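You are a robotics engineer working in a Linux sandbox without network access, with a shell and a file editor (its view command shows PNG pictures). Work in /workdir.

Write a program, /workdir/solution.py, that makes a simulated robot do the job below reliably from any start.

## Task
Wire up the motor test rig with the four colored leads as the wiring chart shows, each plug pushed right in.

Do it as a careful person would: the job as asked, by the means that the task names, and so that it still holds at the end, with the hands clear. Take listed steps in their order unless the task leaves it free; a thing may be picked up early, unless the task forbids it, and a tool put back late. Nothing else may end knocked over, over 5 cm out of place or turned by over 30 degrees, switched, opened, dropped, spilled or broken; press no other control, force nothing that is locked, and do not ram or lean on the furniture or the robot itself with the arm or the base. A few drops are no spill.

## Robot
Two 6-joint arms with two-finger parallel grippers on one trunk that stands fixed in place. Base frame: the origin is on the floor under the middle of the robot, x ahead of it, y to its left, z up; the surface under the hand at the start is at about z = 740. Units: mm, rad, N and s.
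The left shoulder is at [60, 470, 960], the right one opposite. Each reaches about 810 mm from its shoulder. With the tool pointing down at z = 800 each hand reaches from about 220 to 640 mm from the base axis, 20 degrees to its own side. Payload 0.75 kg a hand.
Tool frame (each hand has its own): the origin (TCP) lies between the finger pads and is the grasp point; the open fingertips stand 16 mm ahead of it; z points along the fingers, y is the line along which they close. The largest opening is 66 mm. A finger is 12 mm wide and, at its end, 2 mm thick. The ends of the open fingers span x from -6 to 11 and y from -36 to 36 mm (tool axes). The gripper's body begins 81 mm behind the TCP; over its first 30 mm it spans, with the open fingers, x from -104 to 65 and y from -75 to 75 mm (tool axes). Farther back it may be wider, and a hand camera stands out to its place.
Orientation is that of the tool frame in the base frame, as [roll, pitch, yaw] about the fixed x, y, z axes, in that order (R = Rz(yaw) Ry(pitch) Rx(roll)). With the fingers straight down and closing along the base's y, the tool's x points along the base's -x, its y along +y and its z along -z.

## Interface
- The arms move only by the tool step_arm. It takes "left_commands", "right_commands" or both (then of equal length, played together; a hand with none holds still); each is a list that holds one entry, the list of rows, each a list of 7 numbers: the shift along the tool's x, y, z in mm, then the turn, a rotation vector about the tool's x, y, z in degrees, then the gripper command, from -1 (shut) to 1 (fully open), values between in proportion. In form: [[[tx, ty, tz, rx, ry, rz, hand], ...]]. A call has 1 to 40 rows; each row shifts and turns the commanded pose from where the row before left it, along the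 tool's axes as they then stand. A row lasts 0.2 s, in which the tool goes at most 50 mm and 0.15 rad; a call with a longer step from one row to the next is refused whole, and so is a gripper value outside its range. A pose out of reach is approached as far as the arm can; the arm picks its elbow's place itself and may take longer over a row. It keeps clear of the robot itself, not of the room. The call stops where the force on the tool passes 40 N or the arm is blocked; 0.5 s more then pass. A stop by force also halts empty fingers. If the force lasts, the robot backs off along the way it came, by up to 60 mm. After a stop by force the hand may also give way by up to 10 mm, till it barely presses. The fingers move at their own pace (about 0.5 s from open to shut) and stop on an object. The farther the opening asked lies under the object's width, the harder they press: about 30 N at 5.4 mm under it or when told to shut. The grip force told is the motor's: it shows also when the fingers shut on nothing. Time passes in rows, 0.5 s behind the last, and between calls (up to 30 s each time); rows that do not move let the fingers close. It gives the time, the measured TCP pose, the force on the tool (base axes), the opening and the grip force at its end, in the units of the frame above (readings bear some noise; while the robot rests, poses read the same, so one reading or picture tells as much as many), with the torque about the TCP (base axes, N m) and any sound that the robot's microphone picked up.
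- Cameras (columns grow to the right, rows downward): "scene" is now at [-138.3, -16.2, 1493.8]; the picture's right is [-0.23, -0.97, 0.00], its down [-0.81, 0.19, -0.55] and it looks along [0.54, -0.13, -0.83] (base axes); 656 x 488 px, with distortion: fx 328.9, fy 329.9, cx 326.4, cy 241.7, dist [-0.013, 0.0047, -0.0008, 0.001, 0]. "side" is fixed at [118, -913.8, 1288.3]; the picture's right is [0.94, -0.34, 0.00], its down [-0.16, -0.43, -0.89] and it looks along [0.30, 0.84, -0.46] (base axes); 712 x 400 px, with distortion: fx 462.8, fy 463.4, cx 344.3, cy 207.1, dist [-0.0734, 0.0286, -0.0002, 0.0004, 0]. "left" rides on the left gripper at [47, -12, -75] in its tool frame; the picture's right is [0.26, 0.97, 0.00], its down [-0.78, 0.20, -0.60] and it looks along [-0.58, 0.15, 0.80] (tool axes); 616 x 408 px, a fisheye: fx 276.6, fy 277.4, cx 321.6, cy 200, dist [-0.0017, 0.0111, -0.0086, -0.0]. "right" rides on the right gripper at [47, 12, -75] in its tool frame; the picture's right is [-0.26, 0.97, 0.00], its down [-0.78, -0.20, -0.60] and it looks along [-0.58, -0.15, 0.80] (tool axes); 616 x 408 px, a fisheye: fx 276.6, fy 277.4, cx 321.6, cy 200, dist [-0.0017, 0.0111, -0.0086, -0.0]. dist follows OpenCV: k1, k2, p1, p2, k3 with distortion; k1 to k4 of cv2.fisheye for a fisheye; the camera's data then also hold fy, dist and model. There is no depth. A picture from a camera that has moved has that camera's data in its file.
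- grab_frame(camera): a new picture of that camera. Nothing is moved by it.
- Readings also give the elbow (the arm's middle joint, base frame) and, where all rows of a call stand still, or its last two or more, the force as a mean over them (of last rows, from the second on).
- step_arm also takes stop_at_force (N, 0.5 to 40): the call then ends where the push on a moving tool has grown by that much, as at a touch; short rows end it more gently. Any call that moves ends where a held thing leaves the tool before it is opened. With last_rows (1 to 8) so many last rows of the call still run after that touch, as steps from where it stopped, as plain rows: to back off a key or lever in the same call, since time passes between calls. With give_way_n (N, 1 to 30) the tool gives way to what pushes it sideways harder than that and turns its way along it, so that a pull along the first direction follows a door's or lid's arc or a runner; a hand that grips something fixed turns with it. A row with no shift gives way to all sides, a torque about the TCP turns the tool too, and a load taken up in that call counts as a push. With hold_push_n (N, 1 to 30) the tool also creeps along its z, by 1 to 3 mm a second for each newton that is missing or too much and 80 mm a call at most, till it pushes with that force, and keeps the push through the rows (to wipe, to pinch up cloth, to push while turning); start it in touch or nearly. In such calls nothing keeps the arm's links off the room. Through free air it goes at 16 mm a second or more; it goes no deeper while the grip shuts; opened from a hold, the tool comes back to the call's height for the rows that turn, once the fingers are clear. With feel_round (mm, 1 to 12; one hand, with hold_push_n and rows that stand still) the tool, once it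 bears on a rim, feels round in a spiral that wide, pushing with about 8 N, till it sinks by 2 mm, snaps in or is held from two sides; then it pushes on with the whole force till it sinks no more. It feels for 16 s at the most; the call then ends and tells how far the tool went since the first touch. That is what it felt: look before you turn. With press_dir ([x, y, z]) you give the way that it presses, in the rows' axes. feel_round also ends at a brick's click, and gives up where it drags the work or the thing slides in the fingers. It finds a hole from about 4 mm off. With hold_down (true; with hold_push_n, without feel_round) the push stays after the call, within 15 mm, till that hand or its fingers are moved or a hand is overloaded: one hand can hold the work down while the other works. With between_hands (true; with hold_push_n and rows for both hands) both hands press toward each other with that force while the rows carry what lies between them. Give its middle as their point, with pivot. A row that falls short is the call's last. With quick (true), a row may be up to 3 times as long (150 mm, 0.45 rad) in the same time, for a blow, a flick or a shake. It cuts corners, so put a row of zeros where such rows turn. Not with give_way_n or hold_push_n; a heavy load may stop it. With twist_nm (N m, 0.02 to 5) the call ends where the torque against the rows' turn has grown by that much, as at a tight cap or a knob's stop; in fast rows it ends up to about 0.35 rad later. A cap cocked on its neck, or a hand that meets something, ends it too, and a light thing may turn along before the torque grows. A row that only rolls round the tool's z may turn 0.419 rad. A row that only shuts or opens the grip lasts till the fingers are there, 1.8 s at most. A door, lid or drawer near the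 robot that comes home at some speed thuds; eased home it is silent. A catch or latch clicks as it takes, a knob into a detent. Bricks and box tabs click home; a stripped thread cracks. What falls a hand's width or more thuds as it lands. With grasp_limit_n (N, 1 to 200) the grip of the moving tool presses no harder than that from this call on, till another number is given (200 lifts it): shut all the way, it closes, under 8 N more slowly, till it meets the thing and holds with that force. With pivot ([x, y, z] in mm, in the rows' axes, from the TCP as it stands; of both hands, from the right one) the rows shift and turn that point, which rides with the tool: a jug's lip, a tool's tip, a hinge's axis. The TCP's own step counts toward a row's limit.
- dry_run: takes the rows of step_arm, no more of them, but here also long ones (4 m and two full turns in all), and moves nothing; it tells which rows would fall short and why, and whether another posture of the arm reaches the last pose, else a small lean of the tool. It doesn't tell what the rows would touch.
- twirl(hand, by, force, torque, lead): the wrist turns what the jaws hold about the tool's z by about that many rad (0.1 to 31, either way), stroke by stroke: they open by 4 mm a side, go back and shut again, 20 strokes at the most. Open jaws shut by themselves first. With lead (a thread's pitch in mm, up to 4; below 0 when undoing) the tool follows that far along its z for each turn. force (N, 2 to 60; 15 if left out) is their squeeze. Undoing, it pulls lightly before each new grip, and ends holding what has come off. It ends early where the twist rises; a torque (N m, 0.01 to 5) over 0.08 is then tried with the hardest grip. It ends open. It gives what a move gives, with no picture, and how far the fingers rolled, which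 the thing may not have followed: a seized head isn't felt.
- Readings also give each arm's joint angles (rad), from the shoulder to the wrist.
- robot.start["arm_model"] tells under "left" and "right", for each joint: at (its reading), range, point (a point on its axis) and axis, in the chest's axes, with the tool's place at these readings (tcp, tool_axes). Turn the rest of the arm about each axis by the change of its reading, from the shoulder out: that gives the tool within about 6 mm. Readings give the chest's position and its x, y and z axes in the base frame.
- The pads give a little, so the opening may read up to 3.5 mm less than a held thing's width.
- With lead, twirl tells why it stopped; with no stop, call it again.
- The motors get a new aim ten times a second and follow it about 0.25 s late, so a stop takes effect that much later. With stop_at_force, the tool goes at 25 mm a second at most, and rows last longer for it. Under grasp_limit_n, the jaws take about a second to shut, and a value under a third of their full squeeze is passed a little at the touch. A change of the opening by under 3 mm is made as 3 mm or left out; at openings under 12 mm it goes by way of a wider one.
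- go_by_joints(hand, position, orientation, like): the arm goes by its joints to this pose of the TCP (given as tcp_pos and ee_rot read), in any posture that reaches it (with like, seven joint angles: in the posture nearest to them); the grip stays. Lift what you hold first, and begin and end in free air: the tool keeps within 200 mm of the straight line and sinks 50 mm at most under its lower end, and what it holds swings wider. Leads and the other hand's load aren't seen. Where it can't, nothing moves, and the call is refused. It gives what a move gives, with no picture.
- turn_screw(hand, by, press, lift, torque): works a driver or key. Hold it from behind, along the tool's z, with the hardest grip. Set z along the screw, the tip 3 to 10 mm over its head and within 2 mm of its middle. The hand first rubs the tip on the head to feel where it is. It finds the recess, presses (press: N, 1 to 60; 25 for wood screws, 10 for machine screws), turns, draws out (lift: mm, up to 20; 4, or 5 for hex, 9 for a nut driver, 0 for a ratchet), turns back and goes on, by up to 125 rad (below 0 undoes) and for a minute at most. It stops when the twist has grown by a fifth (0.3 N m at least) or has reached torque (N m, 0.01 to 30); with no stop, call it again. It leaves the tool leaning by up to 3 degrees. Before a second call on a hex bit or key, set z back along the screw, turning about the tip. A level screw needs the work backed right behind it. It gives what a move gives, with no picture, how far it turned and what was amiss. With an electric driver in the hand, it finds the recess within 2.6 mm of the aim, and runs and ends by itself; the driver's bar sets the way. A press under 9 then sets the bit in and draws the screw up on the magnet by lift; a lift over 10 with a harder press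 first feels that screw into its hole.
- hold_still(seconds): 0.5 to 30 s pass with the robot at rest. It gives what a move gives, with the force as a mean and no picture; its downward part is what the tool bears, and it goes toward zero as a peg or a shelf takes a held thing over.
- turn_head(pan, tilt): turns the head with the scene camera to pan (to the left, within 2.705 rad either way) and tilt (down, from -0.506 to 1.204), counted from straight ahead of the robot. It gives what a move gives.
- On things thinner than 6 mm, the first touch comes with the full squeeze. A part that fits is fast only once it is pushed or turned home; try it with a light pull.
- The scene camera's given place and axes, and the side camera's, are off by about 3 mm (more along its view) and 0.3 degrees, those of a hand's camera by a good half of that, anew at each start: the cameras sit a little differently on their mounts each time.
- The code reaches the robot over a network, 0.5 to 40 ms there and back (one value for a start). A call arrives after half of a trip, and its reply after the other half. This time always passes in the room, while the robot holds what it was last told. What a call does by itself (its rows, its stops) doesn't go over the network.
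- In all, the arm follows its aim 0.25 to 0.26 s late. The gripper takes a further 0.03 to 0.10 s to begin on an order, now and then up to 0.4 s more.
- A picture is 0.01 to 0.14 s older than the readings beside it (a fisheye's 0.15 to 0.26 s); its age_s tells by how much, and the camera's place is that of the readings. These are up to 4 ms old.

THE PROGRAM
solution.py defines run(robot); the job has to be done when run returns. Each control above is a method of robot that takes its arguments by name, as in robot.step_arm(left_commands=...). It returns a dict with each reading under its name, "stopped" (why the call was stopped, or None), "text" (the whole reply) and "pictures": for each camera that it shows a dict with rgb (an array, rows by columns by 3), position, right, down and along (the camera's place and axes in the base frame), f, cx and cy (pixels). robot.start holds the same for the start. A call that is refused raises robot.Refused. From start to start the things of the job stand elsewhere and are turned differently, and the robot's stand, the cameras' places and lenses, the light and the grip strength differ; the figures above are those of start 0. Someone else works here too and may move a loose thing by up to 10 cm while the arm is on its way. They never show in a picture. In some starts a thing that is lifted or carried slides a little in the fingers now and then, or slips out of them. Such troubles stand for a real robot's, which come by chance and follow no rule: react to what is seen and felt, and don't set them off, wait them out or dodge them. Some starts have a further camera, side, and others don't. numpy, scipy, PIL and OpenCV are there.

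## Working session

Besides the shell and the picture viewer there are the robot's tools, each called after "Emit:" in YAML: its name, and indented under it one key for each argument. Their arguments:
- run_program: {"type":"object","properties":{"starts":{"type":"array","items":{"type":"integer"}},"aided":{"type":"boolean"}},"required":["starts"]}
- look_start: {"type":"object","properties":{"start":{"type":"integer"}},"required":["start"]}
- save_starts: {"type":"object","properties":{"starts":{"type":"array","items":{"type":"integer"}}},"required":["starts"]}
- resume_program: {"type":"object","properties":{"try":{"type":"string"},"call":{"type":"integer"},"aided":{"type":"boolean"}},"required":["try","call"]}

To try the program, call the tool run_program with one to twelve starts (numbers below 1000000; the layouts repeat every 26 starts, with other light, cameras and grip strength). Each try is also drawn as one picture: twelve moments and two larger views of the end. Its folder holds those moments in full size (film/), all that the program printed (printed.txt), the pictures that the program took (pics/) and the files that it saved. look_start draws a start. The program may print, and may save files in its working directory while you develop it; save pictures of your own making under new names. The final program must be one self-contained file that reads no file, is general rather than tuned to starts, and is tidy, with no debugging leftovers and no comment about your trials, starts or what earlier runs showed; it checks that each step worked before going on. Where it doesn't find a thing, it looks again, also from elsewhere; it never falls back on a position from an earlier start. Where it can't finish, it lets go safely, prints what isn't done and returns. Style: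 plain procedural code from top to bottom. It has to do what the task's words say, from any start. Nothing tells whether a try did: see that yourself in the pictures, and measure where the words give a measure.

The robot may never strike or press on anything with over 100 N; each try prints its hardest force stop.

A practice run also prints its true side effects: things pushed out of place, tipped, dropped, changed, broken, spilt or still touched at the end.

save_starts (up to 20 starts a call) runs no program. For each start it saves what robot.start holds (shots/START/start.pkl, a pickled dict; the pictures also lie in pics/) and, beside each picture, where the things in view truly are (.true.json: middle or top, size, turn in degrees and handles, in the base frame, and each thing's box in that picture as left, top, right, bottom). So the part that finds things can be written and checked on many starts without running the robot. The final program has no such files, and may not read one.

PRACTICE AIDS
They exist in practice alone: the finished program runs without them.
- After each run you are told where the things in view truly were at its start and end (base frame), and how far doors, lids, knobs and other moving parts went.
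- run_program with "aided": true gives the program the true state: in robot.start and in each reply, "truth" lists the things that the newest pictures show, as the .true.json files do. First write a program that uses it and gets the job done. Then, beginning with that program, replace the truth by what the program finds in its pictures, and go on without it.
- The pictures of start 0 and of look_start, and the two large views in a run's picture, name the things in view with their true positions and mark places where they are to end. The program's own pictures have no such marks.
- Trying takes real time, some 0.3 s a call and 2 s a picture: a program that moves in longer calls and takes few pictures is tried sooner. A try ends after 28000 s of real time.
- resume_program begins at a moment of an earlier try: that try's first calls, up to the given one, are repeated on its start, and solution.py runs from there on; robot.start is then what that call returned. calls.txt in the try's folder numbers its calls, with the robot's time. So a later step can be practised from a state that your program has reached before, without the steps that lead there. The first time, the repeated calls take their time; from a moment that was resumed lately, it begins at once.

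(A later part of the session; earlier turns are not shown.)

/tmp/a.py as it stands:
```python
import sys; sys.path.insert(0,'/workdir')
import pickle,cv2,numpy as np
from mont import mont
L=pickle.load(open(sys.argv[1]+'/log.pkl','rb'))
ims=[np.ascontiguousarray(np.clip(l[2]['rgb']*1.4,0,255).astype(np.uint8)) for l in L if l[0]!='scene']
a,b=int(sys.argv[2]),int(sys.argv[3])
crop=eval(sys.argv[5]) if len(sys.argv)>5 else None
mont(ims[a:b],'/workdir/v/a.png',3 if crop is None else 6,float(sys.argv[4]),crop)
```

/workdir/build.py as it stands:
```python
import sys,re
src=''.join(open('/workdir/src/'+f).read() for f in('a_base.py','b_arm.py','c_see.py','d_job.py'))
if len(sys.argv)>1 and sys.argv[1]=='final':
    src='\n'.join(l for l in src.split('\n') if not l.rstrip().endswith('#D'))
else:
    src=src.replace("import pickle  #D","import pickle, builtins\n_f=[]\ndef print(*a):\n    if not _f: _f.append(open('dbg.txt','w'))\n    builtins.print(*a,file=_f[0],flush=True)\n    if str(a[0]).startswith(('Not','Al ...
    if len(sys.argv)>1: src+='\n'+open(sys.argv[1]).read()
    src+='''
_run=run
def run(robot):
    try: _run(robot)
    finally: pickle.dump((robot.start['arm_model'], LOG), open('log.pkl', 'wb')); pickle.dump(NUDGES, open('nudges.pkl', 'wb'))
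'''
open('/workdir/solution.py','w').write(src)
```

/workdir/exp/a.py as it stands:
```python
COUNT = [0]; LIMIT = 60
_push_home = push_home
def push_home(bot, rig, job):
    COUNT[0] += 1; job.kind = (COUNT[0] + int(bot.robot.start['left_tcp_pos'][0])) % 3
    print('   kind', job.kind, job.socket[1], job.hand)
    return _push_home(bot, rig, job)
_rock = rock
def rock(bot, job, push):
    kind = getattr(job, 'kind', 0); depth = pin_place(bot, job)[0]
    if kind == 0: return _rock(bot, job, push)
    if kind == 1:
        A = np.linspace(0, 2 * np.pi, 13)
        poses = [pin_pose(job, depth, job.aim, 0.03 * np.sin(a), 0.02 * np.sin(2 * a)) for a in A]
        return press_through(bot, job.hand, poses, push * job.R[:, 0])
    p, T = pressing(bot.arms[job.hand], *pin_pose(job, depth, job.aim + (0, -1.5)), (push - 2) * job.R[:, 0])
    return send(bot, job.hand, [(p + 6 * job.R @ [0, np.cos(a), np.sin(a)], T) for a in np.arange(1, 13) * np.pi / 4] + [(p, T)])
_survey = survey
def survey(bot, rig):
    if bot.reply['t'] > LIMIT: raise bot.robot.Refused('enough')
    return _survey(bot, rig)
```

```bash
cd /workdir && sed -n 331,660p src/d_job.py
```

```text
    """Where the tip of the held plug's pin is in the socket's frame."""
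    p, T = measured(bot, job.hand)
    return (p + T @ (job.held[0] + job.held[1] @ PIN_TIP) - job.hole) @ job.R


def pin_pose(job, depth, aside=(0, 0), pitch=0.0, yaw=0.0):
    """The hand's pose that holds the pin at this depth, in line with the socket or leaning about its mouth."""
    lean = job.R @ rot([0, pitch, yaw])
    T = lean @ rot_y(-0.02) @ rot([job.roll, 0, 0]) @ job.held[1].T
    tip = job.hole + job.R @ [depth / 2, *aside] + lean[:, 0] * depth / 2
    return tip - T @ (job.held[0] + job.held[1] @ PIN_TIP), T


def look_at_pin(bot, job, span, over_mat):
    """Measures the held plug and its socket in one picture; False if either isn't seen."""
    TAG[0] = ('socket', job.colour, job.socket, job.hole, job.R, job.held, span)  #D
    view = look(bot, job.hand)
    held, plug_share, rear_moved = plug_in_hand(view, job.colour, job.held)
    # Only against the mat is the plug's whole outline sure; before the box, its rear tells if it has slid.
    if over_mat or rear_moved > 2:
        job.held = held
    tcp, T = view['tool']
    hole, R, share = socket_from_hand(view, job.socket, job.hole, job.R, (tcp + T @ job.held[0], T @ job.held[1]), span)
    moved = (hole - job.hole) @ R  #D
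    if share > 0.55:
        job.hole, job.R = hole, R
    print('   socket moved', moved, round(share, 2), 'tip', job.held[0] + job.held[1] @ PIN_TIP, round(plug_share, 2), round(rear_moved, 1), 'at', pin_place(bot, job))  #D
    return share > 0.55 and plug_share > 0.4 and holds_plug(bot, job.hand)


def has_room(bot, rig, job, depth):
    """Whether the hand can hold the pin at this depth; the rig is known as the head camera sees it."""
    p, T = pin_pose(job, depth)
    hole, R = socket_pose(rig, job.socket)
    return (leeway(bot.arms[job.hand], p, T) > -0.05
            and clearance(rig, hole + R @ job.R.T @ (p - job.hole), R @ job.R.T @ T) > 0)


def line_up(bot, rig, job, stage):
    """Brings the pin close before the hole in three stages with a look at each; a failed look goes one back."""
    for attempt in range(7):
        depth, span = ((-70, 14), (-22, 6), (-8, 3))[stage]
        # From afar, the socket shows between the fingers only with the hand a little to the side.
        aside = job.aim + [HANDS[job.hand] * (depth + 8) * (0.22, 0.22, 0.3, 0.12)[attempt % 4], 0]
        if not (has_room(bot, rig, job, depth) and has_room(bot, rig, job, 12)):
            print('   strained')  #D
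            return False
        if not all(nudge(bot, job.hand, *pin_pose(job, depth - back, aside)) for back in (6, 0)):
            return False
        seen = look_at_pin(bot, job, span, stage == 0)
        if not holds_plug(bot, job.hand) or seen and stage == 2:
            return seen
        stage = stage + 1 if seen else max(stage - 1, 0)
    return False


def feed_pin(bot, job):
    """Feeds the pin gently till it meets resistance; True if it seems to be in the hole by then."""
    hand = job.hand
    for depth in (-5.5, -4.2, -3.4, -2.6):
        if not nudge(bot, hand, *pin_pose(job, depth, job.aim)):
            return False
        if depth > -5 and np.linalg.norm(pin_place(bot, job)[1:] - job.aim) < 0.7:
            break
    note(bot, bot.robot.hold_still(seconds=0.5))
    rest = force_on(bot, hand)
    trace = [str(pin_place(bot, job))]  #D
    for depth in np.arange(1.5, 14, 2):
        if not nudge(bot, hand, *pin_pose(job, depth, job.aim), free=False, still=2):
            return False
        trace.append('%.1f:%.0f' % (pin_place(bot, job)[0], (force_on(bot, hand) - rest) @ job.R[:, 0]))  #D
        if (rest - force_on(bot, hand)) @ job.R[:, 0] > 4.5 and pin_place(bot, job)[0] < depth - 1.5:
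            break
    print('     in', job.aim, ' '.join(trace), pin_place(bot, job), truth(bot, job))  #D
    return pin_place(bot, job)[0] > 2.5


def draw_back(bot, job):
    depth, *aside = pin_place(bot, job)
    for back in (0, 4, 9, 15):
        nudge(bot, job.hand, *pin_pose(job, depth - back, aside), free=False)


def hold_controller(bot, rig, job):
    """Presses with the other hand's shut fingers on top of the controller, if it can."""
    hand, (p, T) = OTHER[job.hand], measured(bot, job.hand)
    arm = bot.arms[hand]
    job.hold = hold = best_hold(bot, rig, hand, (p + 8 * job.R[:, 0], T))[1]
    if not hold:
        return
    arm.grip = -0.9
    if travel(bot, rig, hand, hold.p + 45 * UP, hold.R) and touch_down(bot, hand, hold.p, hold.R, 16):
        for force in (12, 21):
            send(bot, hand, [pressing(arm, *measured(bot, hand), -force * UP)], still=2, step=5)
    print('   hold', round(hold.cost, 1), round(min(hold.gap, 99)), measured(bot, hand)[0] - hold.p, force_on(bot, hand), round(np.arccos(-hold.R[2, 2]), 2))  #D


def free_controller(bot, rig, job):
    if job.hold:
        nudge(bot, OTHER[job.hand], job.hold.p + 45 * UP, job.hold.R, free=False)
        park(bot, rig, OTHER[job.hand])


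def rock(bot, job, push):
    """Pushes the plug while the hand rocks about the pin, so that the pin doesn't bind."""
    depth = pin_place(bot, job)[0]
    poses = [pin_pose(job, depth, job.aim, 0.045 * np.sin(a)) for a in np.linspace(0, 2 * np.pi, 13)]
    return press_through(bot, job.hand, poses, push * job.R[:, 0])


def push_home(bot, rig, job):
    """Pushes the plug, harder whenever it sticks, till it snaps; False if its pin isn't in the hole."""
    if job.socket[0] == 'controller' and not job.hold and bot.snaps == job.snaps:
        hold_controller(bot, rig, job)
    push = 5
    for _ in range(20):
        depth = pin_place(bot, job)[0]
        giving_way = depth > PIN + 6 or abs(pin_place(bot, job)[1]) > 10
        if bot.snaps > job.snaps or giving_way or push > (25 if depth > 7.5 else 9) or not rock(bot, job, push):
            break
        print('     push', push, pin_place(bot, job), force_on(bot, job.hand) @ job.R, truth(bot, job))  #D
        job.aim = np.clip((job.aim + pin_place(bot, job)[1:]) / 2, (-10, -1.2), (10, 1.2))
        push += 2 * (pin_place(bot, job)[0] < depth + 1)
    send(bot, job.hand, [pressing(bot.arms[job.hand], *measured(bot, job.hand), np.zeros(3))])
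    return bot.snaps > job.snaps or pin_place(bot, job)[0] > 7.5


def make_job(bot, hand, colour, socket, tilt, roll, held, hole, R):
    return SimpleNamespace(hand=hand, colour=colour, socket=socket, tilt=tilt, roll=roll, held=held,
                           hole=hole, R=R, aim=np.zeros(2), hold=None, snaps=bot.snaps)


def plug_in(bot, rig, colour, move, held):
    """Carries the held plug to its socket and pushes it in; returns the job if the pin is in."""
    found = find_socket(bot, rig, move.hand, move.socket, move.tilt, move.roll)
    if not found or not holds_plug(bot, move.hand):
        return None
    job = make_job(bot, move.hand, colour, move.socket, move.tilt, move.roll, held, *found[1:])
    p, T = pin_pose(job, -80, (-14 * HANDS[job.hand], 0))
    entered, stage = False, 0
    if send(bot, job.hand, [(p + 70 * UP, T), (p, T)]):
        for attempt, aim in enumerate([(0, 0.3), (0, 0.9), (0, -0.3), (0, 0.3), (0.8, 0.5), (-0.8, 0.5), (0, 1.5), (0, -0.9)]):
            job.aim = np.array(aim)
            if not line_up(bot, rig, job, stage):
                draw_back(bot, job)
                break
            promising = feed_pin(bot, job)
            entered = promising and push_home(bot, rig, job)
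            if entered:
                break
            draw_back(bot, job)
            stage = 0 if promising or attempt % 3 == 2 else 2
    free_controller(bot, rig, job)
    return job if entered else None


def gap_of(bot, rig, hand, colour, socket, tilt, roll):
    """How far the plug stands out of its socket, and the socket's pose; None if no plug is seen there."""
    found = find_socket(bot, rig, hand, socket, tilt, roll)
    if not found:
        return None
    TAG[0] = LOG[-1]['tag'] = ('check', colour, socket, rig.boxes[socket[0]])  #D
    gap, share = gap_at_socket(found[0], colour, *found[1:])
    print('   check', socket[1], 'gap', round(gap, 1), round(share, 2))  #D
    return (gap, *found[1:]) if share > 0.35 else None


def release_and_check(bot, rig, job):
    """Lets go of a plug that was pushed; it is in doubt unless it snapped or is seen to be home."""
    let_go(bot, job.hand)
    seen = gap_of(bot, rig, job.hand, job.colour, job.socket, job.tilt, job.roll)
    snapped = bot.snaps > job.snaps
    home = seen[0] < (3.5 if snapped else 1.5) if seen else snapped
    if not home:
        rig.doubts.append(job.socket)
    print('RESULT', 'in' if home else 'doubt', job.socket[1])  #D
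    return home


def inspect(bot, rig, socket, press_anyway):
    """Looks closely at a plug that was put in and, if it stands out, takes it again and pushes it home."""
    colour = next(colour for colour in rig.wiring if socket in rig.wiring[colour])
    rig.filled.remove(socket)
    ways = ways_to_plug_in(bot, rig, socket)
    rig.filled.append(socket)
    for (hand, tilt), (_, roll) in sorted(ways.items(), key=lambda way: way[1])[:2]:
        park(bot, rig, OTHER[hand])
        bot.arms[hand].grip = OPEN / 33 - 1
        seen = gap_of(bot, rig, hand, colour, socket, tilt, roll)
        if seen:
            break
    else:
        rig.filled.remove(socket)
        return False
    gap, hole, R = seen
    if gap < 2.5 and not press_anyway:
        return True
    p, T = seat_pose(hole - gap * R[:, 0], R, tilt, roll)
    if settle(bot, hand, p - 40 * T[:, 2], T, 3):
        plug = hole - (gap + PLUG_FRONT) * R[:, 0], R
        TAG[0] = ('again', colour, socket, hole, R, plug)  #D
        hole, R, share = socket_from_hand(look(bot, hand), socket, hole, R, plug, 8)
        print('   again', (hole - seen[1]) @ R, round(share, 2))  #D
        p, T = seat_pose(hole - gap * R[:, 0], R, tilt, roll)
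        if share > 0.3 and all(settle(bot, hand, p - back * T[:, 2], T) for back in (18, 0)):
            set_fingers(bot, hand, 0)
    held = (hole - (gap + PLUG_FRONT) * R[:, 0] - p) @ T, T.T @ R
    job = make_job(bot, hand, colour, socket, tilt, roll, held, hole, R)
    if holds_plug(bot, hand):
        job.aim = pin_place(bot, job)[1:]
        if gap < 2.5:
            rock(bot, job, 7)
        else:
            push_home(bot, rig, job)
            free_controller(bot, rig, job)
    return release_and_check(bot, rig, job)


# ---------------------------------------------------------------- the job

def move_a_plug(bot, rig, colour, plugs):
    """Puts one of a lead's plugs into a socket, or lays it where that can be done from; True if it worked."""
    sockets, rig.relayed = free_sockets(rig, colour), None
    way, farthest = max((np.linalg.norm(plug.p - socket_pose(rig, s)[0]), s) for plug in plugs for s in sockets)
    # A lead from afar goes to its farthest socket first, which draws its other end along.
    from_afar = len(sockets) == 2 and way > LEAD + 35
    move = approach(bot, rig, colour, plugs, [farthest] if from_afar else sockets)
    if not move:
        print('RESULT no approach')  #D
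        return False
    held = take(bot, colour, move)
    if held and move.lay_at:
        print('RESULT relay')  #D
        rig.relayed = colour
        return lay_down(bot, rig, move, move.lay_at)
    if not held:
        print('RESULT not taken')  #D
        rig.mishaps.append(move.plug.p)
        if bot.arms[move.hand].grip < -0.9:
            let_go(bot, move.hand)
        return False
    job = (not from_afar or draw_along(bot, rig, move)) and plug_in(bot, rig, colour, move, held)
    if job:
        rig.filled.append(move.socket)
        return release_and_check(bot, rig, job)
    print('RESULT not in', holds_plug(bot, move.hand))  #D
    if holds_plug(bot, move.hand):
        lay_down(bot, rig, move, move.plug)
    else:
        let_go(bot, move.hand)
    return False


def wire_up(bot, rig):
    """Works till every plug is in and has been seen to be home at the end; True if it got there."""
    for _ in range(40):
        view = survey(bot, rig)
        rig.wiring = rig.wiring or (view and read_chart(view, rig))
        if not (view and rig.wiring):
            rig.searches += 1
        elif rig.doubts:
            print('== inspect', rig.doubts[0], round(bot.reply['t']))  #D
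            inspect(bot, rig, rig.doubts.pop(0), False)
        elif len(rig.filled) == len(SOCKETS):
            print('== final', round(bot.reply['t']))  #D
            # After a pop, some plug may have come loose without standing out.
            popped, bot.pops = bot.pops > 0, 0
            if all([inspect(bot, rig, socket, popped) for socket in SOCKETS]):
                return True
        else:
            loose = {colour: loose_plugs(rig, colour) for colour in rig.wiring if free_sockets(rig, colour)}
            loose = {colour: plugs for colour, plugs in loose.items() if plugs}
            if not loose:
                print('== none found')  #D
                rig.searches, rig.in_vain = rig.searches + 1, []
                continue
            colour = choose_lead(rig, loose)
            print('==', colour, round(bot.reply['t']), [(s.p[:2], round(np.degrees(s.heading)), round(float(s.score), 2)) for s in loose[colour]])  #D
            if move_a_plug(bot, rig, colour, loose[colour]):
                rig.in_vain = []
            else:
                rig.failures[colour] += 1
            if sum(rig.failures.values()) > 5: break  #D
    return False


def truth(bot, job):  #D
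    tcp, T = np.array(bot.reply[job.hand + '_tcp_pos']), bot.reply.get('truth', [])  #D
    P = [x for x in T if x['name'] == job.colour + ' plug' and np.linalg.norm(x['centre'] - tcp) < 40]  #D
    B = [x for x in T if x['name'] == {'supply': 'bench supply', 'controller': 'speed controller', 'motor': 'motor stand'}[job.socket[0]]]  #D
    if not P: return ''  #D
    P = P[0]; yaw = (P['yaw'] + 180) % 180 - 90; tilt = P['tilt'] - 90  #D
    if not B: return 'T ? %s %d %d' % (np.array(P['centre'], int), yaw, tilt)  #D
    B = B[0]; Q = rot_z(np.radians(B['yaw'] + 90))  #D
    hole = np.array([*B['centre'][:2], 740.]) - (59.5 if job.socket[0] == 'supply' else 65) * Q[:, 0] + Q @ socket_offset(job.socket)  #D
    return 'T %s y%d p%d box%s%d' % ((P['centre'] + rot_z(np.radians(yaw)) @ rot_y(-np.radians(tilt)) @ [30, 0, 0] - hole) @ Q, yaw - B['yaw'] - 90, tilt, np.array(B['centre'][:2], int), B['yaw'] + 90)  #D
  #D
  #D
def run(robot):
    bot = SimpleNamespace(robot=robot, reply=robot.start, pan=None, snaps=0, pops=0,
                          arms={hand: make_arm(robot.start, hand) for hand in HANDS})
    for hand, arm in bot.arms.items():
        arm.command = measured(bot, hand)
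        arm.camera = camera_mount(bot, hand, robot.start['pictures'][hand])
    rig = SimpleNamespace(boxes={}, map=None, holds={}, wiring=None, filled=[], doubts=[], searches=0,
                          in_vain=[], mishaps=[], relayed=None, failures=dict.fromkeys(TINT, 0))
    try:
        done = wire_up(bot, rig)
    except robot.Refused as refusal:
        print('The robot refused a move:', refusal)
        done = False
    for hand in HANDS:
        if holds_plug(bot, hand):
            let_go(bot, hand)
        park(bot, rig, hand)
    if done:
        print('All eight plugs are home.')
    elif not rig.wiring:
        print('Not done: the rig or its chart was not found.')
    else:
        left = [' '.join(s) for s in SOCKETS if s not in rig.filled or s in rig.doubts]
        print('Not done:', ', '.join(left) or 'the last check of the plugs')
```

```bash
cd /workdir && sed -i 's/LIMIT = 60/LIMIT = 2500/' exp/a.py && python build.py exp/a.py && python -c "import solution" && cp -r src src_035
```

```text
(no output)
```

Emit:
run_program:
  starts: [0,1,3,4,6,7,9,12,15,19,21,23]
  aided: true

```text
start 0: the program ran to its end; ended at 1082 s after 729 calls; force stops 0; side effects: none; picture: runs/035_start0/film.png
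truly, at the start (base frame, mm): red lead middle [295.0, -43.0, 744.0]; red plug middle [400.0, 11.0, 745.0], turned -85.0 degrees; red plug middle [407.0, -79.0, 745.0], turned -85.0 degrees; black lead middle [343.0, -412.0, 743.0]; black plug middle [441.0, -349.0, 745.0], turned -80.0 degrees; black plug middle [458.0, -437.0, 745.0], turned -80.0 degrees; yellow lead middle [312.0, 26.0, 743.0]; yellow plug middle [426.0, 53.0, 745.0], turned -99.0 degrees; yellow plug middle [412.0, -36.0, 745.0], turned -99.0 degrees; blue lead middle [359.0, -179.0, 743.0]; blue plug middle [459.0, -117.0, 745.0], turned -81.0 degrees; blue plug middle [473.0, -206.0, 745.0], turned -81.0 degrees; bench supply middle [590.0, 99.0, 796.0], turned -89.0 degrees; speed controller middle [584.0, -95.0, 789.0], turned -90.0 degrees; motor stand middle [630.0, -294.0, 806.0], turned -84.0 degrees; distance sensor middle [468.0, 375.0, 763.0], turned -90.0 degrees
truly, at the end (base frame, mm): red lead middle [470.0, -121.0, 768.0]; red plug middle [453.0, -40.0, 746.0], turned -16.0 degrees; red plug middle [429.0, -25.0, 749.0], turned 61.0 degrees; black lead middle [435.0, 20.0, 760.0]; black plug middle [537.0, -75.0, 780.0], turned 94.0 degrees; black plug middle [520.0, 125.0, 780.0], turned 89.0 degrees; yellow lead middle [462.0, -246.0, 765.0]; yellow plug middle [542.0, -131.0, 780.0], turned -86.0 degrees; yellow plug middle [568.0, -332.0, 780.0], turned -80.0 degrees; blue lead middle [451.0, -248.0, 759.0]; blue plug middle [546.0, -175.0, 780.0], turned -85.0 degrees; blue plug middle [561.0, -289.0, 780.0], turned -80.0 degrees; rover controller middle [339.0, 403.0, 749.0], turned -98.0 degrees; gear motor middle [338.0, 498.0, 751.0], turned -175.0 degrees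; distance sensor middle [468.0, 375.0, 763.0], turned -90.0 degrees; lithium cell middle [474.0, 432.0, 755.0], turned -90.0 degrees
Not done: supply +, controller IN+

start 1: the program ran to its end; ended at 1326 s after 1093 calls; force stops 0; side effects: none; picture: runs/035_start1/film.png
truly, at the start (base frame, mm): red lead middle [283.0, -22.0, 743.0]; red plug middle [373.0, 52.0, 745.0], turned -73.0 degrees; red plug middle [399.0, -34.0, 745.0], turned -73.0 degrees; black lead middle [298.0, -318.0, 743.0]; black plug middle [406.0, -272.0, 745.0], turned -89.0 degrees; black plug middle [406.0, -362.0, 745.0], turned -89.0 degrees; yellow lead middle [287.0, 221.0, 743.0]; yellow plug middle [404.0, 234.0, 745.0], turned -106.0 degrees; yellow plug middle [379.0, 148.0, 745.0], turned -106.0 degrees; blue lead middle [262.0, -165.0, 743.0]; blue plug middle [379.0, -151.0, 745.0], turned -106.0 degrees; blue plug middle [354.0, -238.0, 745.0], turned -106.0 degrees; bench supply middle [519.0, 104.0, 796.0], turned -91.0 degrees; speed controller middle [534.0, -88.0, 789.0], turned -93.0 degrees; motor stand middle [555.0, -300.0, 806.0], turned -93.0 degrees; distance sensor middle [418.0, 375.0, 763.0], turned -90.0 degrees
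truly, at the end (base frame, mm): red lead middle [375.0, 46.0, 761.0]; red plug middle [473.0, -22.0, 780.0], turned -90.0 degrees; red plug middle [447.0, 82.0, 780.0], turned -90.0 degrees; black lead middle [364.0, 25.0, 768.0]; black plug middle [475.0, -66.0, 780.0], turned 91.0 degrees; black plug middle [449.0, 126.0, 780.0], turned 90.0 degrees; yellow lead middle [378.0, -225.0, 766.0]; yellow plug middle [478.0, -318.0, 780.0], turned 87.0 degrees; yellow plug middle [470.0, -122.0, 780.0], turned 91.0 degrees; blue lead middle [373.0, -220.0, 760.0]; blue plug middle [475.0, -166.0, 780.0], turned -89.0 degrees; blue plug middle [481.0, -274.0, 780.0], turned -93.0 degrees; rover controller middle [289.0, 403.0, 749.0], turned -98.0 degrees; gear motor middle [288.0, 498.0, 751.0], turned -175.0 degrees; distance sensor middle [418.0, 375.0, 763.0], turned -90.0 degrees; lithium cell middle [424.0, 432.0, 755.0], turned -90.0 degrees
Not done: controller OUT A

start 3: the program ran to its end; ended at 987 s after 788 calls; force stops 1, the hardest at 45 N; side effects: none; picture: runs/035_start3/film.png
truly, at the start (base frame, mm): red lead middle [324.0, 43.0, 744.0]; red plug middle [431.0, 90.0, 745.0], turned -88.0 degrees; red plug middle [433.0, 0.0, 745.0], turned -89.0 degrees; black lead middle [260.0, -199.0, 743.0]; black plug middle [376.0, -218.0, 745.0], turned -122.0 degrees; black plug middle [328.0, -294.0, 745.0], turned -122.0 degrees; yellow lead middle [316.0, 277.0, 743.0]; yellow plug middle [432.0, 259.0, 745.0], turned -121.0 degrees; yellow plug middle [385.0, 182.0, 745.0], turned -121.0 degrees; blue lead middle [309.0, 15.0, 743.0]; blue plug middle [422.0, 51.0, 745.0], turned -91.0 degrees; blue plug middle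 [412.0, -39.0, 745.0], turned -97.0 degrees; bench supply middle [569.0, 198.0, 796.0], turned -85.0 degrees; speed controller middle [563.0, 3.0, 789.0], turned -89.0 degrees; distance sensor middle [418.0, 475.0, 763.0], turned -90.0 degrees; motor stand middle [544.0, -236.0, 806.0], turned -116.0 degrees
truly, at the end (base frame, mm): red lead middle [400.0, 96.0, 767.0]; red plug middle [513.0, 186.0, 780.0], turned -90.0 degrees; red plug middle [452.0, 57.0, 780.0], turned -84.0 degrees; black lead middle [375.0, 142.0, 756.0]; black plug middle [514.0, 229.0, 780.0], turned -90.0 degrees; black plug middle [330.0, -32.0, 748.0], turned 169.0 degrees; yellow lead middle [337.0, -128.0, 752.0]; yellow plug middle [471.0, -229.0, 779.0], turned 65.0 degrees; yellow plug middle [357.0, 20.0, 745.0], turned 135.0 degrees; blue lead middle [406.0, -47.0, 760.0]; blue plug middle [467.0, -86.0, 780.0], turned -85.0 degrees; blue plug middle [421.0, -129.0, 746.0], turned -145.0 degrees; rover controller middle [289.0, 503.0, 749.0], turned -98.0 degrees; distance sensor middle [418.0, 475.0, 763.0], turned -90.0 degrees; red thumb nut middle [434.0, -608.0, 837.0], turned -90.0 degrees; lithium cell middle [424.0, 532.0, 755.0], turned -90.0 degrees
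truly, parts that move: motor pinion turns from 0 (shut) to 360 (open) degrees: 0 at the start, 0 to 0 on the way, 0 at the end
Not done: controller IN-, controller OUT A, motor M1, motor M2

start 4: the program ran to its end; ended at 901 s after 656 calls; force stops 0; side effects: none; picture: runs/035_start4/film.png
truly, at the start (base frame, mm): red lead middle [292.0, 38.0, 743.0]; red plug middle [408.0, 57.0, 745.0], turned -104.0 degrees; red plug middle [387.0, -30.0, 745.0], turned -104.0 degrees; black lead middle [300.0, -411.0, 743.0]; black plug middle [377.0, -323.0, 745.0], turned -64.0 degrees; black plug middle [417.0, -403.0, 745.0], turned -64.0 degrees; yellow lead middle [247.0, 101.0, 744.0]; yellow plug middle [323.0, 189.0, 745.0], turned -63.0 degrees; yellow plug middle [364.0, 110.0, 746.0], turned -65.0 degrees; blue lead middle [326.0, -231.0, 743.0]; blue plug middle [404.0, -144.0, 745.0], turned -64.0 degrees; blue plug middle [442.0, -225.0, 745.0], turned -64.0 degrees; bench supply middle [550.0, 105.0, 796.0], turned -97.0 degrees; speed controller middle [560.0, -88.0, 789.0], turned -88.0 degrees; motor stand middle [568.0, -289.0, 806.0], turned -100.0 degrees; distance sensor middle [418.0, 375.0, 763.0], turned -90.0 degrees
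truly, at the end (base frame, mm): red lead middle [389.0, 35.0, 761.0]; red plug middle [488.0, 79.0, 780.0], turned -93.0 degrees; red plug middle [501.0, -9.0, 780.0], turned -92.0 degrees; black lead middle [370.0, -136.0, 753.0]; black plug middle [206.0, -145.0, 745.0], turned 83.0 degrees; black plug middle [498.0, -53.0, 780.0], turned -92.0 degrees; yellow lead middle [310.0, -287.0, 760.0]; yellow plug middle [142.0, -278.0, 691.0], turned 69.0 degrees; yellow plug middle [501.0, -295.0, 780.0], turned -103.0 degrees; blue lead middle [399.0, -200.0, 762.0]; blue plug middle [496.0, -153.0, 780.0], turned -92.0 degrees; blue plug middle [512.0, -253.0, 780.0], turned -103.0 degrees; rover controller middle [289.0, 403.0, 749.0], turned -98.0 degrees; gear motor middle [288.0, 498.0, 751.0], turned -175.0 degrees; distance sensor middle [418.0, 375.0, 763.0], turned -90.0 degrees; lithium cell middle [424.0, 432.0, 755.0], turned -90.0 degrees
Not done: supply -, controller OUT A

start 6: the program ran to its end; ended at 806 s after 597 calls; force stops 1, the hardest at 73 N; side effects: none; picture: runs/035_start6/film.png
truly, at the start (base frame, mm): red lead middle [347.0, -87.0, 744.0]; red plug middle [448.0, -34.0, 745.0], turned -85.0 degrees; red plug middle [461.0, -123.0, 745.0], turned -87.0 degrees; black lead middle [348.0, -281.0, 743.0]; black plug middle [455.0, -231.0, 745.0], turned -87.0 degrees; black plug middle [459.0, -321.0, 745.0], turned -87.0 degrees; yellow lead middle [316.0, 99.0, 743.0]; yellow plug middle [423.0, 145.0, 745.0], turned -89.0 degrees; yellow plug middle [425.0, 55.0, 745.0], turned -89.0 degrees; blue lead middle [338.0, -133.0, 743.0]; blue plug middle [444.0, -85.0, 745.0], turned -87.0 degrees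; blue plug middle [448.0, -174.0, 745.0], turned -88.0 degrees; motor stand middle [591.0, -274.0, 806.0], turned -111.0 degrees; bench supply middle [618.0, 136.0, 796.0], turned -88.0 degrees; speed controller middle [597.0, -64.0, 789.0], turned -101.0 degrees; red thumb nut middle [484.0, -658.0, 837.0], turned -90.0 degrees
truly, at the end (base frame, mm): red lead middle [321.0, -79.0, 743.0]; red plug middle [404.0, 8.0, 748.0], turned -54.0 degrees; red plug middle [394.0, -22.0, 745.0], turned -33.0 degrees; black lead middle [437.0, 43.0, 754.0]; black plug middle [377.0, -98.0, 747.0], turned -69.0 degrees; black plug middle [546.0, 155.0, 780.0], turned 92.0 degrees; yellow lead middle [391.0, -182.0, 755.0]; yellow plug middle [364.0, -10.0, 749.0], turned -13.0 degrees; yellow plug middle [526.0, -279.0, 780.0], turned -109.0 degrees; blue lead middle [430.0, -155.0, 762.0]; blue plug middle [513.0, -124.0, 780.0], turned -98.0 degrees; blue plug middle [539.0, -237.0, 780.0], turned -109.0 degrees; rover controller middle [339.0, 453.0, 749.0], turned -98.0 degrees; gear motor middle [338.0, 548.0, 751.0], turned -175.0 degrees; distance sensor middle [468.0, 425.0, 763.0], turned -90.0 degrees; lithium cell middle [474.0, 482.0, 755.0], turned -90.0 degrees
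Not done: supply +, controller IN+, controller IN-, controller OUT A

start 7: the program ran to its end; ended at 1668 s after 1280 calls; force stops 0; side effects: none; picture: runs/035_start7/film.png
truly, at the start (base frame, mm): red lead middle [325.0, -36.0, 743.0]; red plug middle [409.0, 46.0, 745.0], turned -68.0 degrees; red plug middle [442.0, -38.0, 745.0], turned -68.0 degrees; black lead middle [359.0, -257.0, 744.0]; black plug middle [474.0, -284.0, 745.0], turned -125.0 degrees; black plug middle [421.0, -357.0, 745.0], turned -126.0 degrees; yellow lead middle [361.0, 251.0, 743.0]; yellow plug middle [478.0, 266.0, 745.0], turned -105.0 degrees; yellow plug middle [455.0, 179.0, 745.0], turned -105.0 degrees; blue lead middle [367.0, -181.0, 743.0]; blue plug middle [479.0, -144.0, 745.0], turned -94.0 degrees; blue plug middle [470.0, -233.0, 746.0], turned -95.0 degrees; bench supply middle [597.0, 157.0, 796.0], turned -89.0 degrees; speed controller middle [606.0, -52.0, 789.0], turned -98.0 degrees; distance sensor middle [468.0, 425.0, 763.0], turned -90.0 degrees; rover controller middle [339.0, 453.0, 749.0], turned -98.0 degrees
truly, at the end (base frame, mm): red lead middle [458.0, 54.0, 759.0]; red plug middle [526.0, 134.0, 780.0], turned -89.0 degrees; red plug middle [589.0, 0.0, 780.0], turned -93.0 degrees; black lead middle [491.0, 68.0, 766.0]; black plug middle [525.0, 178.0, 780.0], turned 91.0 degrees; black plug middle [587.0, -44.0, 780.0], turned 87.0 degrees; yellow lead middle [462.0, -151.0, 760.0]; yellow plug middle [584.0, -100.0, 780.0], turned -93.0 degrees; yellow plug middle [537.0, -252.0, 780.0], turned -123.0 degrees; blue lead middle [471.0, -170.0, 761.0]; blue plug middle [581.0, -144.0, 780.0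], turned -93.0 degrees; blue plug middle [561.0, -215.0, 780.0], turned -123.0 degrees; rover controller middle [339.0, 453.0, 749.0], turned -98.0 degrees; gear motor middle [338.0, 548.0, 751.0], turned -175.0 degrees; distance sensor middle [468.0, 425.0, 763.0], turned -90.0 degrees; lithium cell middle [474.0, 482.0, 755.0], turned -90.0 degrees
truly, parts that move: motor pinion turns from 0 (shut) to 360 (open) degrees: 0 at the start, 0 to 0 on the way, 0 at the end
All eight plugs are home.

start 9: the program ran to its end; ended at 1294 s after 1023 calls; force stops 0; side effects: none; picture: runs/035_start9/film.png
truly, at the start (base frame, mm): red lead middle [248.0, 163.0, 743.0]; red plug middle [365.0, 148.0, 745.0], turned -120.0 degrees; red plug middle [320.0, 70.0, 745.0], turned -120.0 degrees; black lead middle [244.0, -226.0, 743.0]; black plug middle [340.0, -159.0, 745.0], turned -78.0 degrees; black plug middle [359.0, -247.0, 745.0], turned -78.0 degrees; yellow lead middle [241.0, 303.0, 743.0]; yellow plug middle [358.0, 296.0, 745.0], turned -116.0 degrees; yellow plug middle [319.0, 215.0, 745.0], turned -116.0 degrees; blue lead middle [253.0, -16.0, 743.0]; blue plug middle [370.0, -30.0, 745.0], turned -120.0 degrees; blue plug middle [325.0, -108.0, 745.0], turned -120.0 degrees; bench supply middle [515.0, 250.0, 796.0], turned -97.0 degrees; motor stand middle [516.0, -170.0, 806.0], turned -104.0 degrees; speed controller middle [514.0, 52.0, 789.0], turned -93.0 degrees; distance sensor middle [368.0, 525.0, 763.0], turned -90.0 degrees
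truly, at the end (base frame, mm): red lead middle [368.0, 208.0, 763.0]; red plug middle [442.0, 128.0, 780.0], turned -94.0 degrees; red plug middle [447.0, 243.0, 780.0], turned -99.0 degrees; black lead middle [355.0, 199.0, 763.0]; black plug middle [439.0, 84.0, 780.0], turned 86.0 degrees; black plug middle [455.0, 286.0, 780.0], turned 81.0 degrees; yellow lead middle [340.0, -66.0, 766.0]; yellow plug middle [436.0, -174.0, 780.0], turned 77.0 degrees; yellow plug middle [436.0, 28.0, 780.0], turned 87.0 degrees; blue lead middle [336.0, -64.0, 760.0]; blue plug middle [433.0, -15.0, 780.0], turned -93.0 degrees; blue plug middle [446.0, -131.0, 780.0], turned -103.0 degrees; red thumb nut middle [384.0, -558.0, 837.0], turned -90.0 degrees; distance sensor middle [368.0, 525.0, 763.0], turned -90.0 degrees; motor pinion middle [384.0, -588.0, 781.0], turned to 0.0 degrees (shut 0.0, open 360.0); rover controller middle [239.0, 553.0, 749.0], turned -98.0 degrees
truly, parts that move: motor pinion turns from 0 (shut) to 360 (open) degrees: 0 at the start, 0 to 0 on the way, 0 at the end
All eight plugs are home.

start 12: the program ran to its end; ended at 1272 s after 1034 calls; force stops 0; side effects: none; picture: runs/035_start12/film.png
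truly, at the start (base frame, mm): red lead middle [332.0, -51.0, 744.0]; red plug middle [439.0, 7.0, 745.0], turned -81.0 degrees; red plug middle [441.0, -88.0, 745.0], turned -85.0 degrees; black lead middle [343.0, -387.0, 743.0]; black plug middle [435.0, -314.0, 745.0], turned -74.0 degrees; black plug middle [460.0, -400.0, 745.0], turned -74.0 degrees; yellow lead middle [337.0, 186.0, 743.0]; yellow plug middle [451.0, 160.0, 745.0], turned -125.0 degrees; yellow plug middle [399.0, 87.0, 745.0], turned -125.0 degrees; blue lead middle [309.0, -129.0, 744.0]; blue plug middle [426.0, -131.0, 746.0], turned -112.0 degrees; blue plug middle [389.0, -215.0, 745.0], turned -116.0 degrees; motor stand middle [613.0, -320.0, 806.0], turned -99.0 degrees; bench supply middle [577.0, 114.0, 796.0], turned -85.0 degrees; speed controller middle [599.0, -98.0, 789.0], turned -90.0 degrees
truly, at the end (base frame, mm): red lead middle [494.0, -37.0, 777.0]; red plug middle [558.0, -47.0, 780.0], turned -85.0 degrees; red plug middle [508.0, 83.0, 780.0], turned -83.0 degrees; black lead middle [442.0, 5.0, 764.0]; black plug middle [504.0, 127.0, 780.0], turned -84.0 degrees; black plug middle [561.0, -91.0, 780.0], turned -86.0 degrees; yellow lead middle [453.0, -235.0, 763.0]; yellow plug middle [534.0, -335.0, 780.0], turned 83.0 degrees; yellow plug middle [565.0, -146.0, 780.0], turned 94.0 degrees; blue lead middle [513.0, -183.0, 771.0]; blue plug middle [569.0, -190.0, 780.0], turned 94.0 degrees; blue plug middle [540.0, -292.0, 780.0], turned 75.0 degrees; rover controller middle [339.0, 403.0, 749.0], turned -98.0 degrees; gear motor middle [338.0, 498.0, 751.0], turned -175.0 degrees; distance sensor middle [468.0, 375.0, 763.0], turned -90.0 degrees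; lithium cell middle [474.0, 432.0, 755.0], turned -90.0 degrees
truly, parts that move: motor pinion turns from 0 (shut) to 360 (open) degrees: 0 at the start, 0 to 0 on the way, 0 at the end
All eight plugs are home.

start 15: the program ran to its end; ended at 1143 s after 939 calls; force stops 0; side effects: none; picture: runs/035_start15/film.png
truly, at the start (base frame, mm): red lead middle [284.0, 59.0, 743.0]; red plug middle [390.0, 108.0, 745.0], turned -88.0 degrees; red plug middle [394.0, 18.0, 745.0], turned -88.0 degrees; black lead middle [299.0, -341.0, 743.0]; black plug middle [372.0, -249.0, 745.0], turned -61.0 degrees; black plug middle [415.0, -328.0, 745.0], turned -61.0 degrees; yellow lead middle [339.0, 348.0, 743.0]; yellow plug middle [456.0, 352.0, 745.0], turned -111.0 degrees; yellow plug middle [425.0, 268.0, 745.0], turned -111.0 degrees; blue lead middle [311.0, -82.0, 743.0]; blue plug middle [413.0, -25.0, 745.0], turned -84.0 degrees; blue plug middle [423.0, -114.0, 745.0], turned -84.0 degrees; bench supply middle [570.0, 208.0, 796.0], turned -94.0 degrees; speed controller middle [580.0, -9.0, 789.0], turned -99.0 degrees; motor stand middle [578.0, -207.0, 806.0], turned -92.0 degrees; distance sensor middle [418.0, 475.0, 763.0], turned -90.0 degrees
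truly, at the end (base frame, mm): red lead middle [406.0, 131.0, 760.0]; red plug middle [497.0, 191.0, 780.0], turned -94.0 degrees; red plug middle [521.0, 68.0, 780.0], turned -97.0 degrees; black lead middle [411.0, 137.0, 766.0]; black plug middle [501.0, 235.0, 780.0], turned -94.0 degrees; black plug middle [511.0, 25.0, 780.0], turned -97.0 degrees; yellow lead middle [409.0, -127.0, 768.0]; yellow plug middle [509.0, -31.0, 780.0], turned -97.0 degrees; yellow plug middle [501.0, -228.0, 780.0], turned -91.0 degrees; blue lead middle [399.0, -123.0, 760.0]; blue plug middle [504.0, -75.0, 780.0], turned -97.0 degrees; blue plug middle [503.0, -184.0, 780.0], turned -91.0 degrees; rover controller middle [289.0, 503.0, 749.0], turned -98.0 degrees; distance sensor middle [418.0, 475.0, 763.0], turned -90.0 degrees; red thumb nut middle [434.0, -608.0, 837.0], turned -90.0 degrees; lithium cell middle [424.0, 532.0, 755.0], turned -90.0 degrees
truly, parts that move: motor pinion turns from 0 (shut) to 360 (open) degrees: 0 at the start, 0 to 0 on the way, 0 at the end
Not done: controller IN-

start 19: the program ran to its end; ended at 1447 s after 1132 calls; force stops 0; side effects: none; picture: runs/035_start19/film.png
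truly, at the start (base frame, mm): red lead middle [341.0, 180.0, 743.0]; red plug middle [446.0, 232.0, 745.0], turned -86.0 degrees; red plug middle [452.0, 143.0, 745.0], turned -86.0 degrees; black lead middle [264.0, -73.0, 743.0]; black plug middle [350.0, 6.0, 745.0], turned -69.0 degrees; black plug middle [381.0, -77.0, 746.0], turned -71.0 degrees; yellow lead middle [360.0, 333.0, 743.0]; yellow plug middle [475.0, 359.0, 745.0], turned -100.0 degrees; yellow plug middle [459.0, 270.0, 745.0], turned -100.0 degrees; blue lead middle [374.0, -116.0, 743.0]; blue plug middle [429.0, -12.0, 745.0], turned -51.0 degrees; blue plug middle [486.0, -82.0, 745.0], turned -51.0 degrees; bench supply middle [611.0, 304.0, 796.0], turned -100.0 degrees; speed controller middle [599.0, 102.0, 789.0], turned -90.0 degrees; distance sensor middle [468.0, 575.0, 763.0], turned -90.0 degrees; motor stand middle [614.0, -114.0, 806.0], turned -94.0 degrees
truly, at the end (base frame, mm): red lead middle [430.0, 232.0, 761.0]; red plug middle [536.0, 294.0, 780.0], turned -100.0 degrees; red plug middle [525.0, 159.0, 780.0], turned -84.0 degrees; black lead middle [295.0, -67.0, 743.0]; black plug middle [346.0, 6.0, 745.0], turned -70.0 degrees; black plug middle [409.0, -9.0, 746.0], turned -44.0 degrees; yellow lead middle [436.0, -40.0, 764.0]; yellow plug middle [539.0, -136.0, 780.0], turned -56.0 degrees; yellow plug middle [524.0, 56.0, 767.0], turned 88.0 degrees; blue lead middle [439.0, -32.0, 763.0]; blue plug middle [541.0, 16.0, 780.0], turned -84.0 degrees; blue plug middle [540.0, -92.0, 780.0], turned -92.0 degrees; red thumb nut middle [484.0, -508.0, 837.0], turned -90.0 degrees; motor pinion middle [484.0, -538.0, 781.0], turned to 0.0 degrees (shut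 0.0, open 360.0); rover controller middle [339.0, 603.0, 749.0], turned -98.0 degrees; bridge bar middle [484.0, -610.0, 826.0], turned -90.0 degrees
truly, parts that move: motor pinion turns from 0 (shut) to 360 (open) degrees: 0 at the start, 0 to 0 on the way, 0 at the end
Not done: supply -, controller IN-, controller OUT A

start 21: the program ran to its end; ended at 1462 s after 1027 calls; force stops 2, the hardest at 40 N; side effects: none; picture: runs/035_start21/film.png
truly, at the start (base frame, mm): red lead middle [348.0, -7.0, 745.0]; red plug middle [440.0, 61.0, 745.0], turned -76.0 degrees; red plug middle [463.0, -26.0, 745.0], turned -76.0 degrees; black lead middle [316.0, -364.0, 743.0]; black plug middle [396.0, -278.0, 745.0], turned -65.0 degrees; black plug middle [434.0, -360.0, 745.0], turned -65.0 degrees; yellow lead middle [250.0, 90.0, 742.0]; yellow plug middle [363.0, 121.0, 745.0], turned -97.0 degrees; yellow plug middle [352.0, 32.0, 745.0], turned -97.0 degrees; blue lead middle [325.0, -168.0, 743.0]; blue plug middle [421.0, -100.0, 745.0], turned -77.0 degrees; blue plug middle [440.0, -188.0, 745.0], turned -77.0 degrees; bench supply middle [585.0, 158.0, 796.0], turned -74.0 degrees; motor stand middle [585.0, -284.0, 806.0], turned -112.0 degrees; speed controller middle [621.0, -59.0, 789.0], turned -87.0 degrees
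truly, at the end (base frame, mm): red lead middle [450.0, -144.0, 793.0]; red plug middle [504.0, -5.0, 780.0], turned -46.0 degrees; red plug middle [500.0, -122.0, 780.0], turned -42.0 degrees; black lead middle [424.0, -115.0, 761.0]; black plug middle [475.0, 29.0, 780.0], turned -46.0 degrees; black plug middle [529.0, -155.0, 779.0], turned -43.0 degrees; yellow lead middle [456.0, -251.0, 763.0]; yellow plug middle [576.0, -187.0, 780.0], turned -42.0 degrees; yellow plug middle [523.0, -313.0, 780.0], turned -101.0 degrees; blue lead middle [479.0, -218.0, 760.0]; blue plug middle [607.0, -215.0, 780.0], turned -48.0 degrees; blue plug middle [530.0, -270.0, 780.0], turned -100.0 degrees; rover controller middle [339.0, 453.0, 749.0], turned -98.0 degrees; gear motor middle [338.0, 548.0, 751.0], turned -175.0 degrees; distance sensor middle [468.0, 425.0, 763.0], turned -90.0 degrees; lithium cell middle [474.0, 482.0, 755.0], turned -90.0 degrees
Not done: controller IN-

start 23: the program ran to its end; ended at 1240 s after 968 calls; force stops 0; side effects: none; picture: runs/035_start23/film.png
truly, at the start (base frame, mm): red lead middle [305.0, 143.0, 743.0]; red plug middle [417.0, 177.0, 745.0], turned -96.0 degrees; red plug middle [408.0, 88.0, 745.0], turned -96.0 degrees; black lead middle [330.0, -233.0, 743.0]; black plug middle [419.0, -157.0, 745.0], turned -72.0 degrees; black plug middle [447.0, -242.0, 745.0], turned -72.0 degrees; yellow lead middle [392.0, 392.0, 743.0]; yellow plug middle [509.0, 403.0, 745.0], turned -107.0 degrees; yellow plug middle [482.0, 317.0, 745.0], turned -107.0 degrees; blue lead middle [359.0, -12.0, 743.0]; blue plug middle [476.0, -3.0, 745.0], turned -108.0 degrees; blue plug middle [448.0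, -88.0, 745.0], turned -108.0 degrees; bench supply middle [619.0, 244.0, 796.0], turned -94.0 degrees; speed controller middle [587.0, 50.0, 789.0], turned -90.0 degrees; motor stand middle [625.0, -148.0, 806.0], turned -96.0 degrees; distance sensor middle [468.0, 525.0, 763.0], turned -90.0 degrees
truly, at the end (base frame, mm): red lead middle [428.0, 187.0, 761.0]; red plug middle [549.0, 226.0, 780.0], turned -93.0 degrees; red plug middle [516.0, 124.0, 780.0], turned -90.0 degrees; black lead middle [438.0, 185.0, 770.0]; black plug middle [516.0, 80.0, 780.0], turned 89.0 degrees; black plug middle [551.0, 269.0, 780.0], turned 87.0 degrees; yellow lead middle [439.0, -80.0, 767.0]; yellow plug middle [554.0, -171.0, 780.0], turned 87.0 degrees; yellow plug middle [516.0, 24.0, 780.0], turned 90.0 degrees; blue lead middle [432.0, -81.0, 760.0]; blue plug middle [516.0, -20.0, 780.0], turned -90.0 degrees; blue plug middle [555.0, -127.0, 780.0], turned -93.0 degrees; rover controller middle [339.0, 553.0, 749.0], turned -98.0 degrees; distance sensor middle [468.0, 525.0, 763.0], turned -90.0 degrees; gear motor middle [338.0, 648.0, 751.0], turned -175.0 degrees; lithium cell middle [474.0, 582.0, 755.0], turned -90.0 degrees
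truly, parts that move: motor pinion turns from 0 (shut) to 360 (open) degrees: 0 at the start, 0 to 0 on the way, 0 at the end
All eight plugs are home.
```

```bash
cd /workdir && cat ins.py && for s in 0 1 3 4 6 7 9 12 15 19 21 23; do echo "== $s: $(grep -E '^RESULT|^== (inspect|final|none)' runs/035_start$s/dbg.txt | sed 's/RESULT //' | tr '\n' ';')"; done
```

```text
"summary of insertions: python ins.py RUN"
import re,glob,sys
for f in sorted(glob.glob(f'runs/{sys.argv[1]}*/dbg.txt')):
    L=open(f).read().split('\n'); sock=None
    for i,l in enumerate(L):
        if l.startswith('   box'): sock=l[7:].split('[')[0].strip()
        if l.startswith('     in'):
            tr=re.findall(r'(-?[\d.]+):(-?\d+)',l); t=re.search(r'T (.*) box',l)
            seq=[];j=i+1
            while j<len(L) and L[j].startswith(('     enter','     push','   !','   down','   hold','   kind')):
                m=re.match(r' +(enter|push) (\d+) \[ *(-?[\d.]+)',L[j])
                if m: seq.append(m[2]+':%.0f'%float(m[3]))
                if 'snap' in L[j]: seq.append('SNAP')
                if 'hold' in L[j]: seq.append('H')
                if 'kind' in L[j]: seq.append('K'+L[j].split()[1]+L[j].split()[-1][0])
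                j+=1
            print(f[14:-8],sock,t and re.sub(' +',' ',t[1]),'%s:%s'%tr[-1],' '.join(seq))
        if l.startswith('RESULT') and not l.startswith(('RESULT in','RESULT relay')): print('   ',l)
== 0: in OUT B;in M1;doubt M2;== inspect ('motor', 'M2') 293;in M2;not taken;doubt OUT A;== inspect ('controller', 'OUT A') 492;doubt OUT A;== inspect ('controller', 'OUT A') 541;in OUT A;relay;relay;relay;relay;in -;not taken;doubt IN-;== inspect ('controller', 'IN-') 990;doubt IN-;== inspect ('controller', 'IN-') 1033;not taken;
== 1: in IN+;not in True;in +;in OUT B;in M1;relay;relay;in -;in IN-;relay;in M2;not in True;doubt OUT A;== inspect ('controller', 'OUT A') 1258;doubt OUT A;== inspect ('controller', 'OUT A') 1306;no approach;no approach;no approach;
== 3: in OUT B;not taken;not taken;in IN+;in +;not in True;relay;doubt -;== inspect ('supply', '-') 707;doubt -;== inspect ('supply', '-') 755;doubt -;== inspect ('supply', '-') 800;no approach;relay;relay;doubt M2;
== 4: doubt M1;== inspect ('motor', 'M1') 105;in M1;in OUT B;doubt +;== inspect ('supply', '+') 352;doubt +;== inspect ('supply', '+') 371;doubt +;== inspect ('supply', '+') 387;doubt +;== inspect ('supply', '+') 403;doubt +;== inspect ('supply', '+') 419;in +;in IN+;relay;relay;doubt IN-;== inspect ('controller', 'IN-') 758;in IN-;no approach;in M2;no approach;no approach;
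== 6: in OUT B;not in False;doubt M2;== inspect ('motor', 'M2') 270;in M2;relay;not taken;doubt M1;== inspect ('motor', 'M1') 506;in M1;relay;relay;in -;no approach;not in True;
== 7: in OUT B;in M1;relay;not in True;in +;in IN+;relay;in M2;doubt OUT A;== inspect ('controller', 'OUT A') 697;doubt OUT A;== inspect ('controller', 'OUT A') 742;in OUT A;relay;not in True;not in True;doubt IN-;== inspect ('controller', 'IN-') 1161;doubt IN-;== inspect ('controller', 'IN-') 1217;doubt IN-;== inspect ('controller', 'IN-') 1283;doubt IN-;== inspect ('controller', 'IN-') 1336;doubt IN-;== inspect ('controller', 'IN-') 1395;in IN-;relay;in -;== final 1639;
== 9: in OUT B;in M1;in IN+;in +;relay;relay;in M2;not in True;in OUT A;not taken;not taken;relay;doubt -;== inspect ('supply', '-') 1088;in -;in IN-;== final 1259;
== 12: in IN+;in +;in OUT B;in M1;relay;in -;relay;doubt IN-;== inspect ('controller', 'IN-') 811;doubt IN-;== inspect ('controller', 'IN-') 848;in IN-;relay;in M2;doubt OUT A;== inspect ('controller', 'OUT A') 1174;in OUT A;== final 1227;in IN-;
== 15: in OUT B;in M1;in IN+;in +;relay;in -;doubt IN-;== inspect ('controller', 'IN-') 822;no approach;relay;in M2;doubt OUT A;== inspect ('controller', 'OUT A') 1064;in OUT A;no approach;no approach;no approach;
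== 19: in M1;in OUT B;in IN+;in +;relay;relay;in M2;doubt OUT A;== inspect ('controller', 'OUT A') 701;doubt OUT A;== inspect ('controller', 'OUT A') 728;doubt OUT A;== inspect ('controller', 'OUT A') 752;doubt OUT A;== inspect ('controller', 'OUT A') 776;doubt OUT A;== inspect ('controller', 'OUT A') 801;doubt OUT A;== inspect ('controller', 'OUT A') 823;doubt OUT A;== inspect ('controller', 'OUT A') 846;doubt OUT A;== inspect ('controller', 'OUT A') 868;doubt OUT A;== inspect ('controller', 'OUT A') 890;doubt OUT A;== inspect ('controller', 'OUT A') 912;doubt OUT A;== inspect ('controller', 'OUT A') 936;doubt OUT A;== inspect ('controller', 'OUT A') 959;doubt OUT A;== inspect ('controller', 'OUT A') 981;doubt OUT A;== inspect ('controller', 'OUT A') 1005;doubt OUT A;== inspect ('controller', 'OUT A') 1028;doubt OUT A;== inspect ('controller', 'OUT A') 1049;doubt OUT A;== inspect ('controller', 'OUT A') 1071;doubt OUT A;== inspect ('controller', 'OUT A') 1094;doubt OUT A;== inspect ('controller', 'OUT A') 1120;doubt OUT A;== inspect ('controller', 'OUT A') 1143;doubt OUT A;== inspect ('controller', 'OUT A') 1167;doubt OUT A;== inspect ('controller', 'OUT A') 1192;doubt OUT A;== inspect ('controller', 'OUT A') 1213;doubt OUT A;== inspect ('controller', 'OUT A') 1236;doubt OUT A;== inspect ('controller', 'OUT A') 1258;doubt OUT A;== inspect ('controller', 'OUT A') 1283;doubt OUT A;== inspect ('controller', 'OUT A') 1309;doubt OUT A;== inspect ('controller', 'OUT A') 1334;doubt OUT A;== inspect ('controller', 'OUT A') 1358;doubt OUT A;== inspect ('controller', 'OUT A') 1380;doubt OUT A;== inspect ('controller', 'OUT A') 1403;doubt OUT A;== inspect ('controller', 'OUT A') 1426;doubt OUT A;
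== 21: relay;in +;in IN+;in M1;doubt OUT B;== inspect ('controller', 'OUT B') 455;doubt OUT B;== inspect ('controller', 'OUT B') 499;in OUT B;doubt M2;== inspect ('motor', 'M2') 656;doubt M2;== inspect ('motor', 'M2') 710;in M2;doubt OUT A;== inspect ('controller', 'OUT A') 872;in OUT A;relay;in -;relay;relay;relay;doubt IN-;
== 23: in IN+;in +;relay;in OUT B;in M1;relay;in -;in IN-;relay;relay;relay;not in True;in OUT A;relay;doubt M2;== inspect ('motor', 'M2') 1166;in M2;== final 1207;
```

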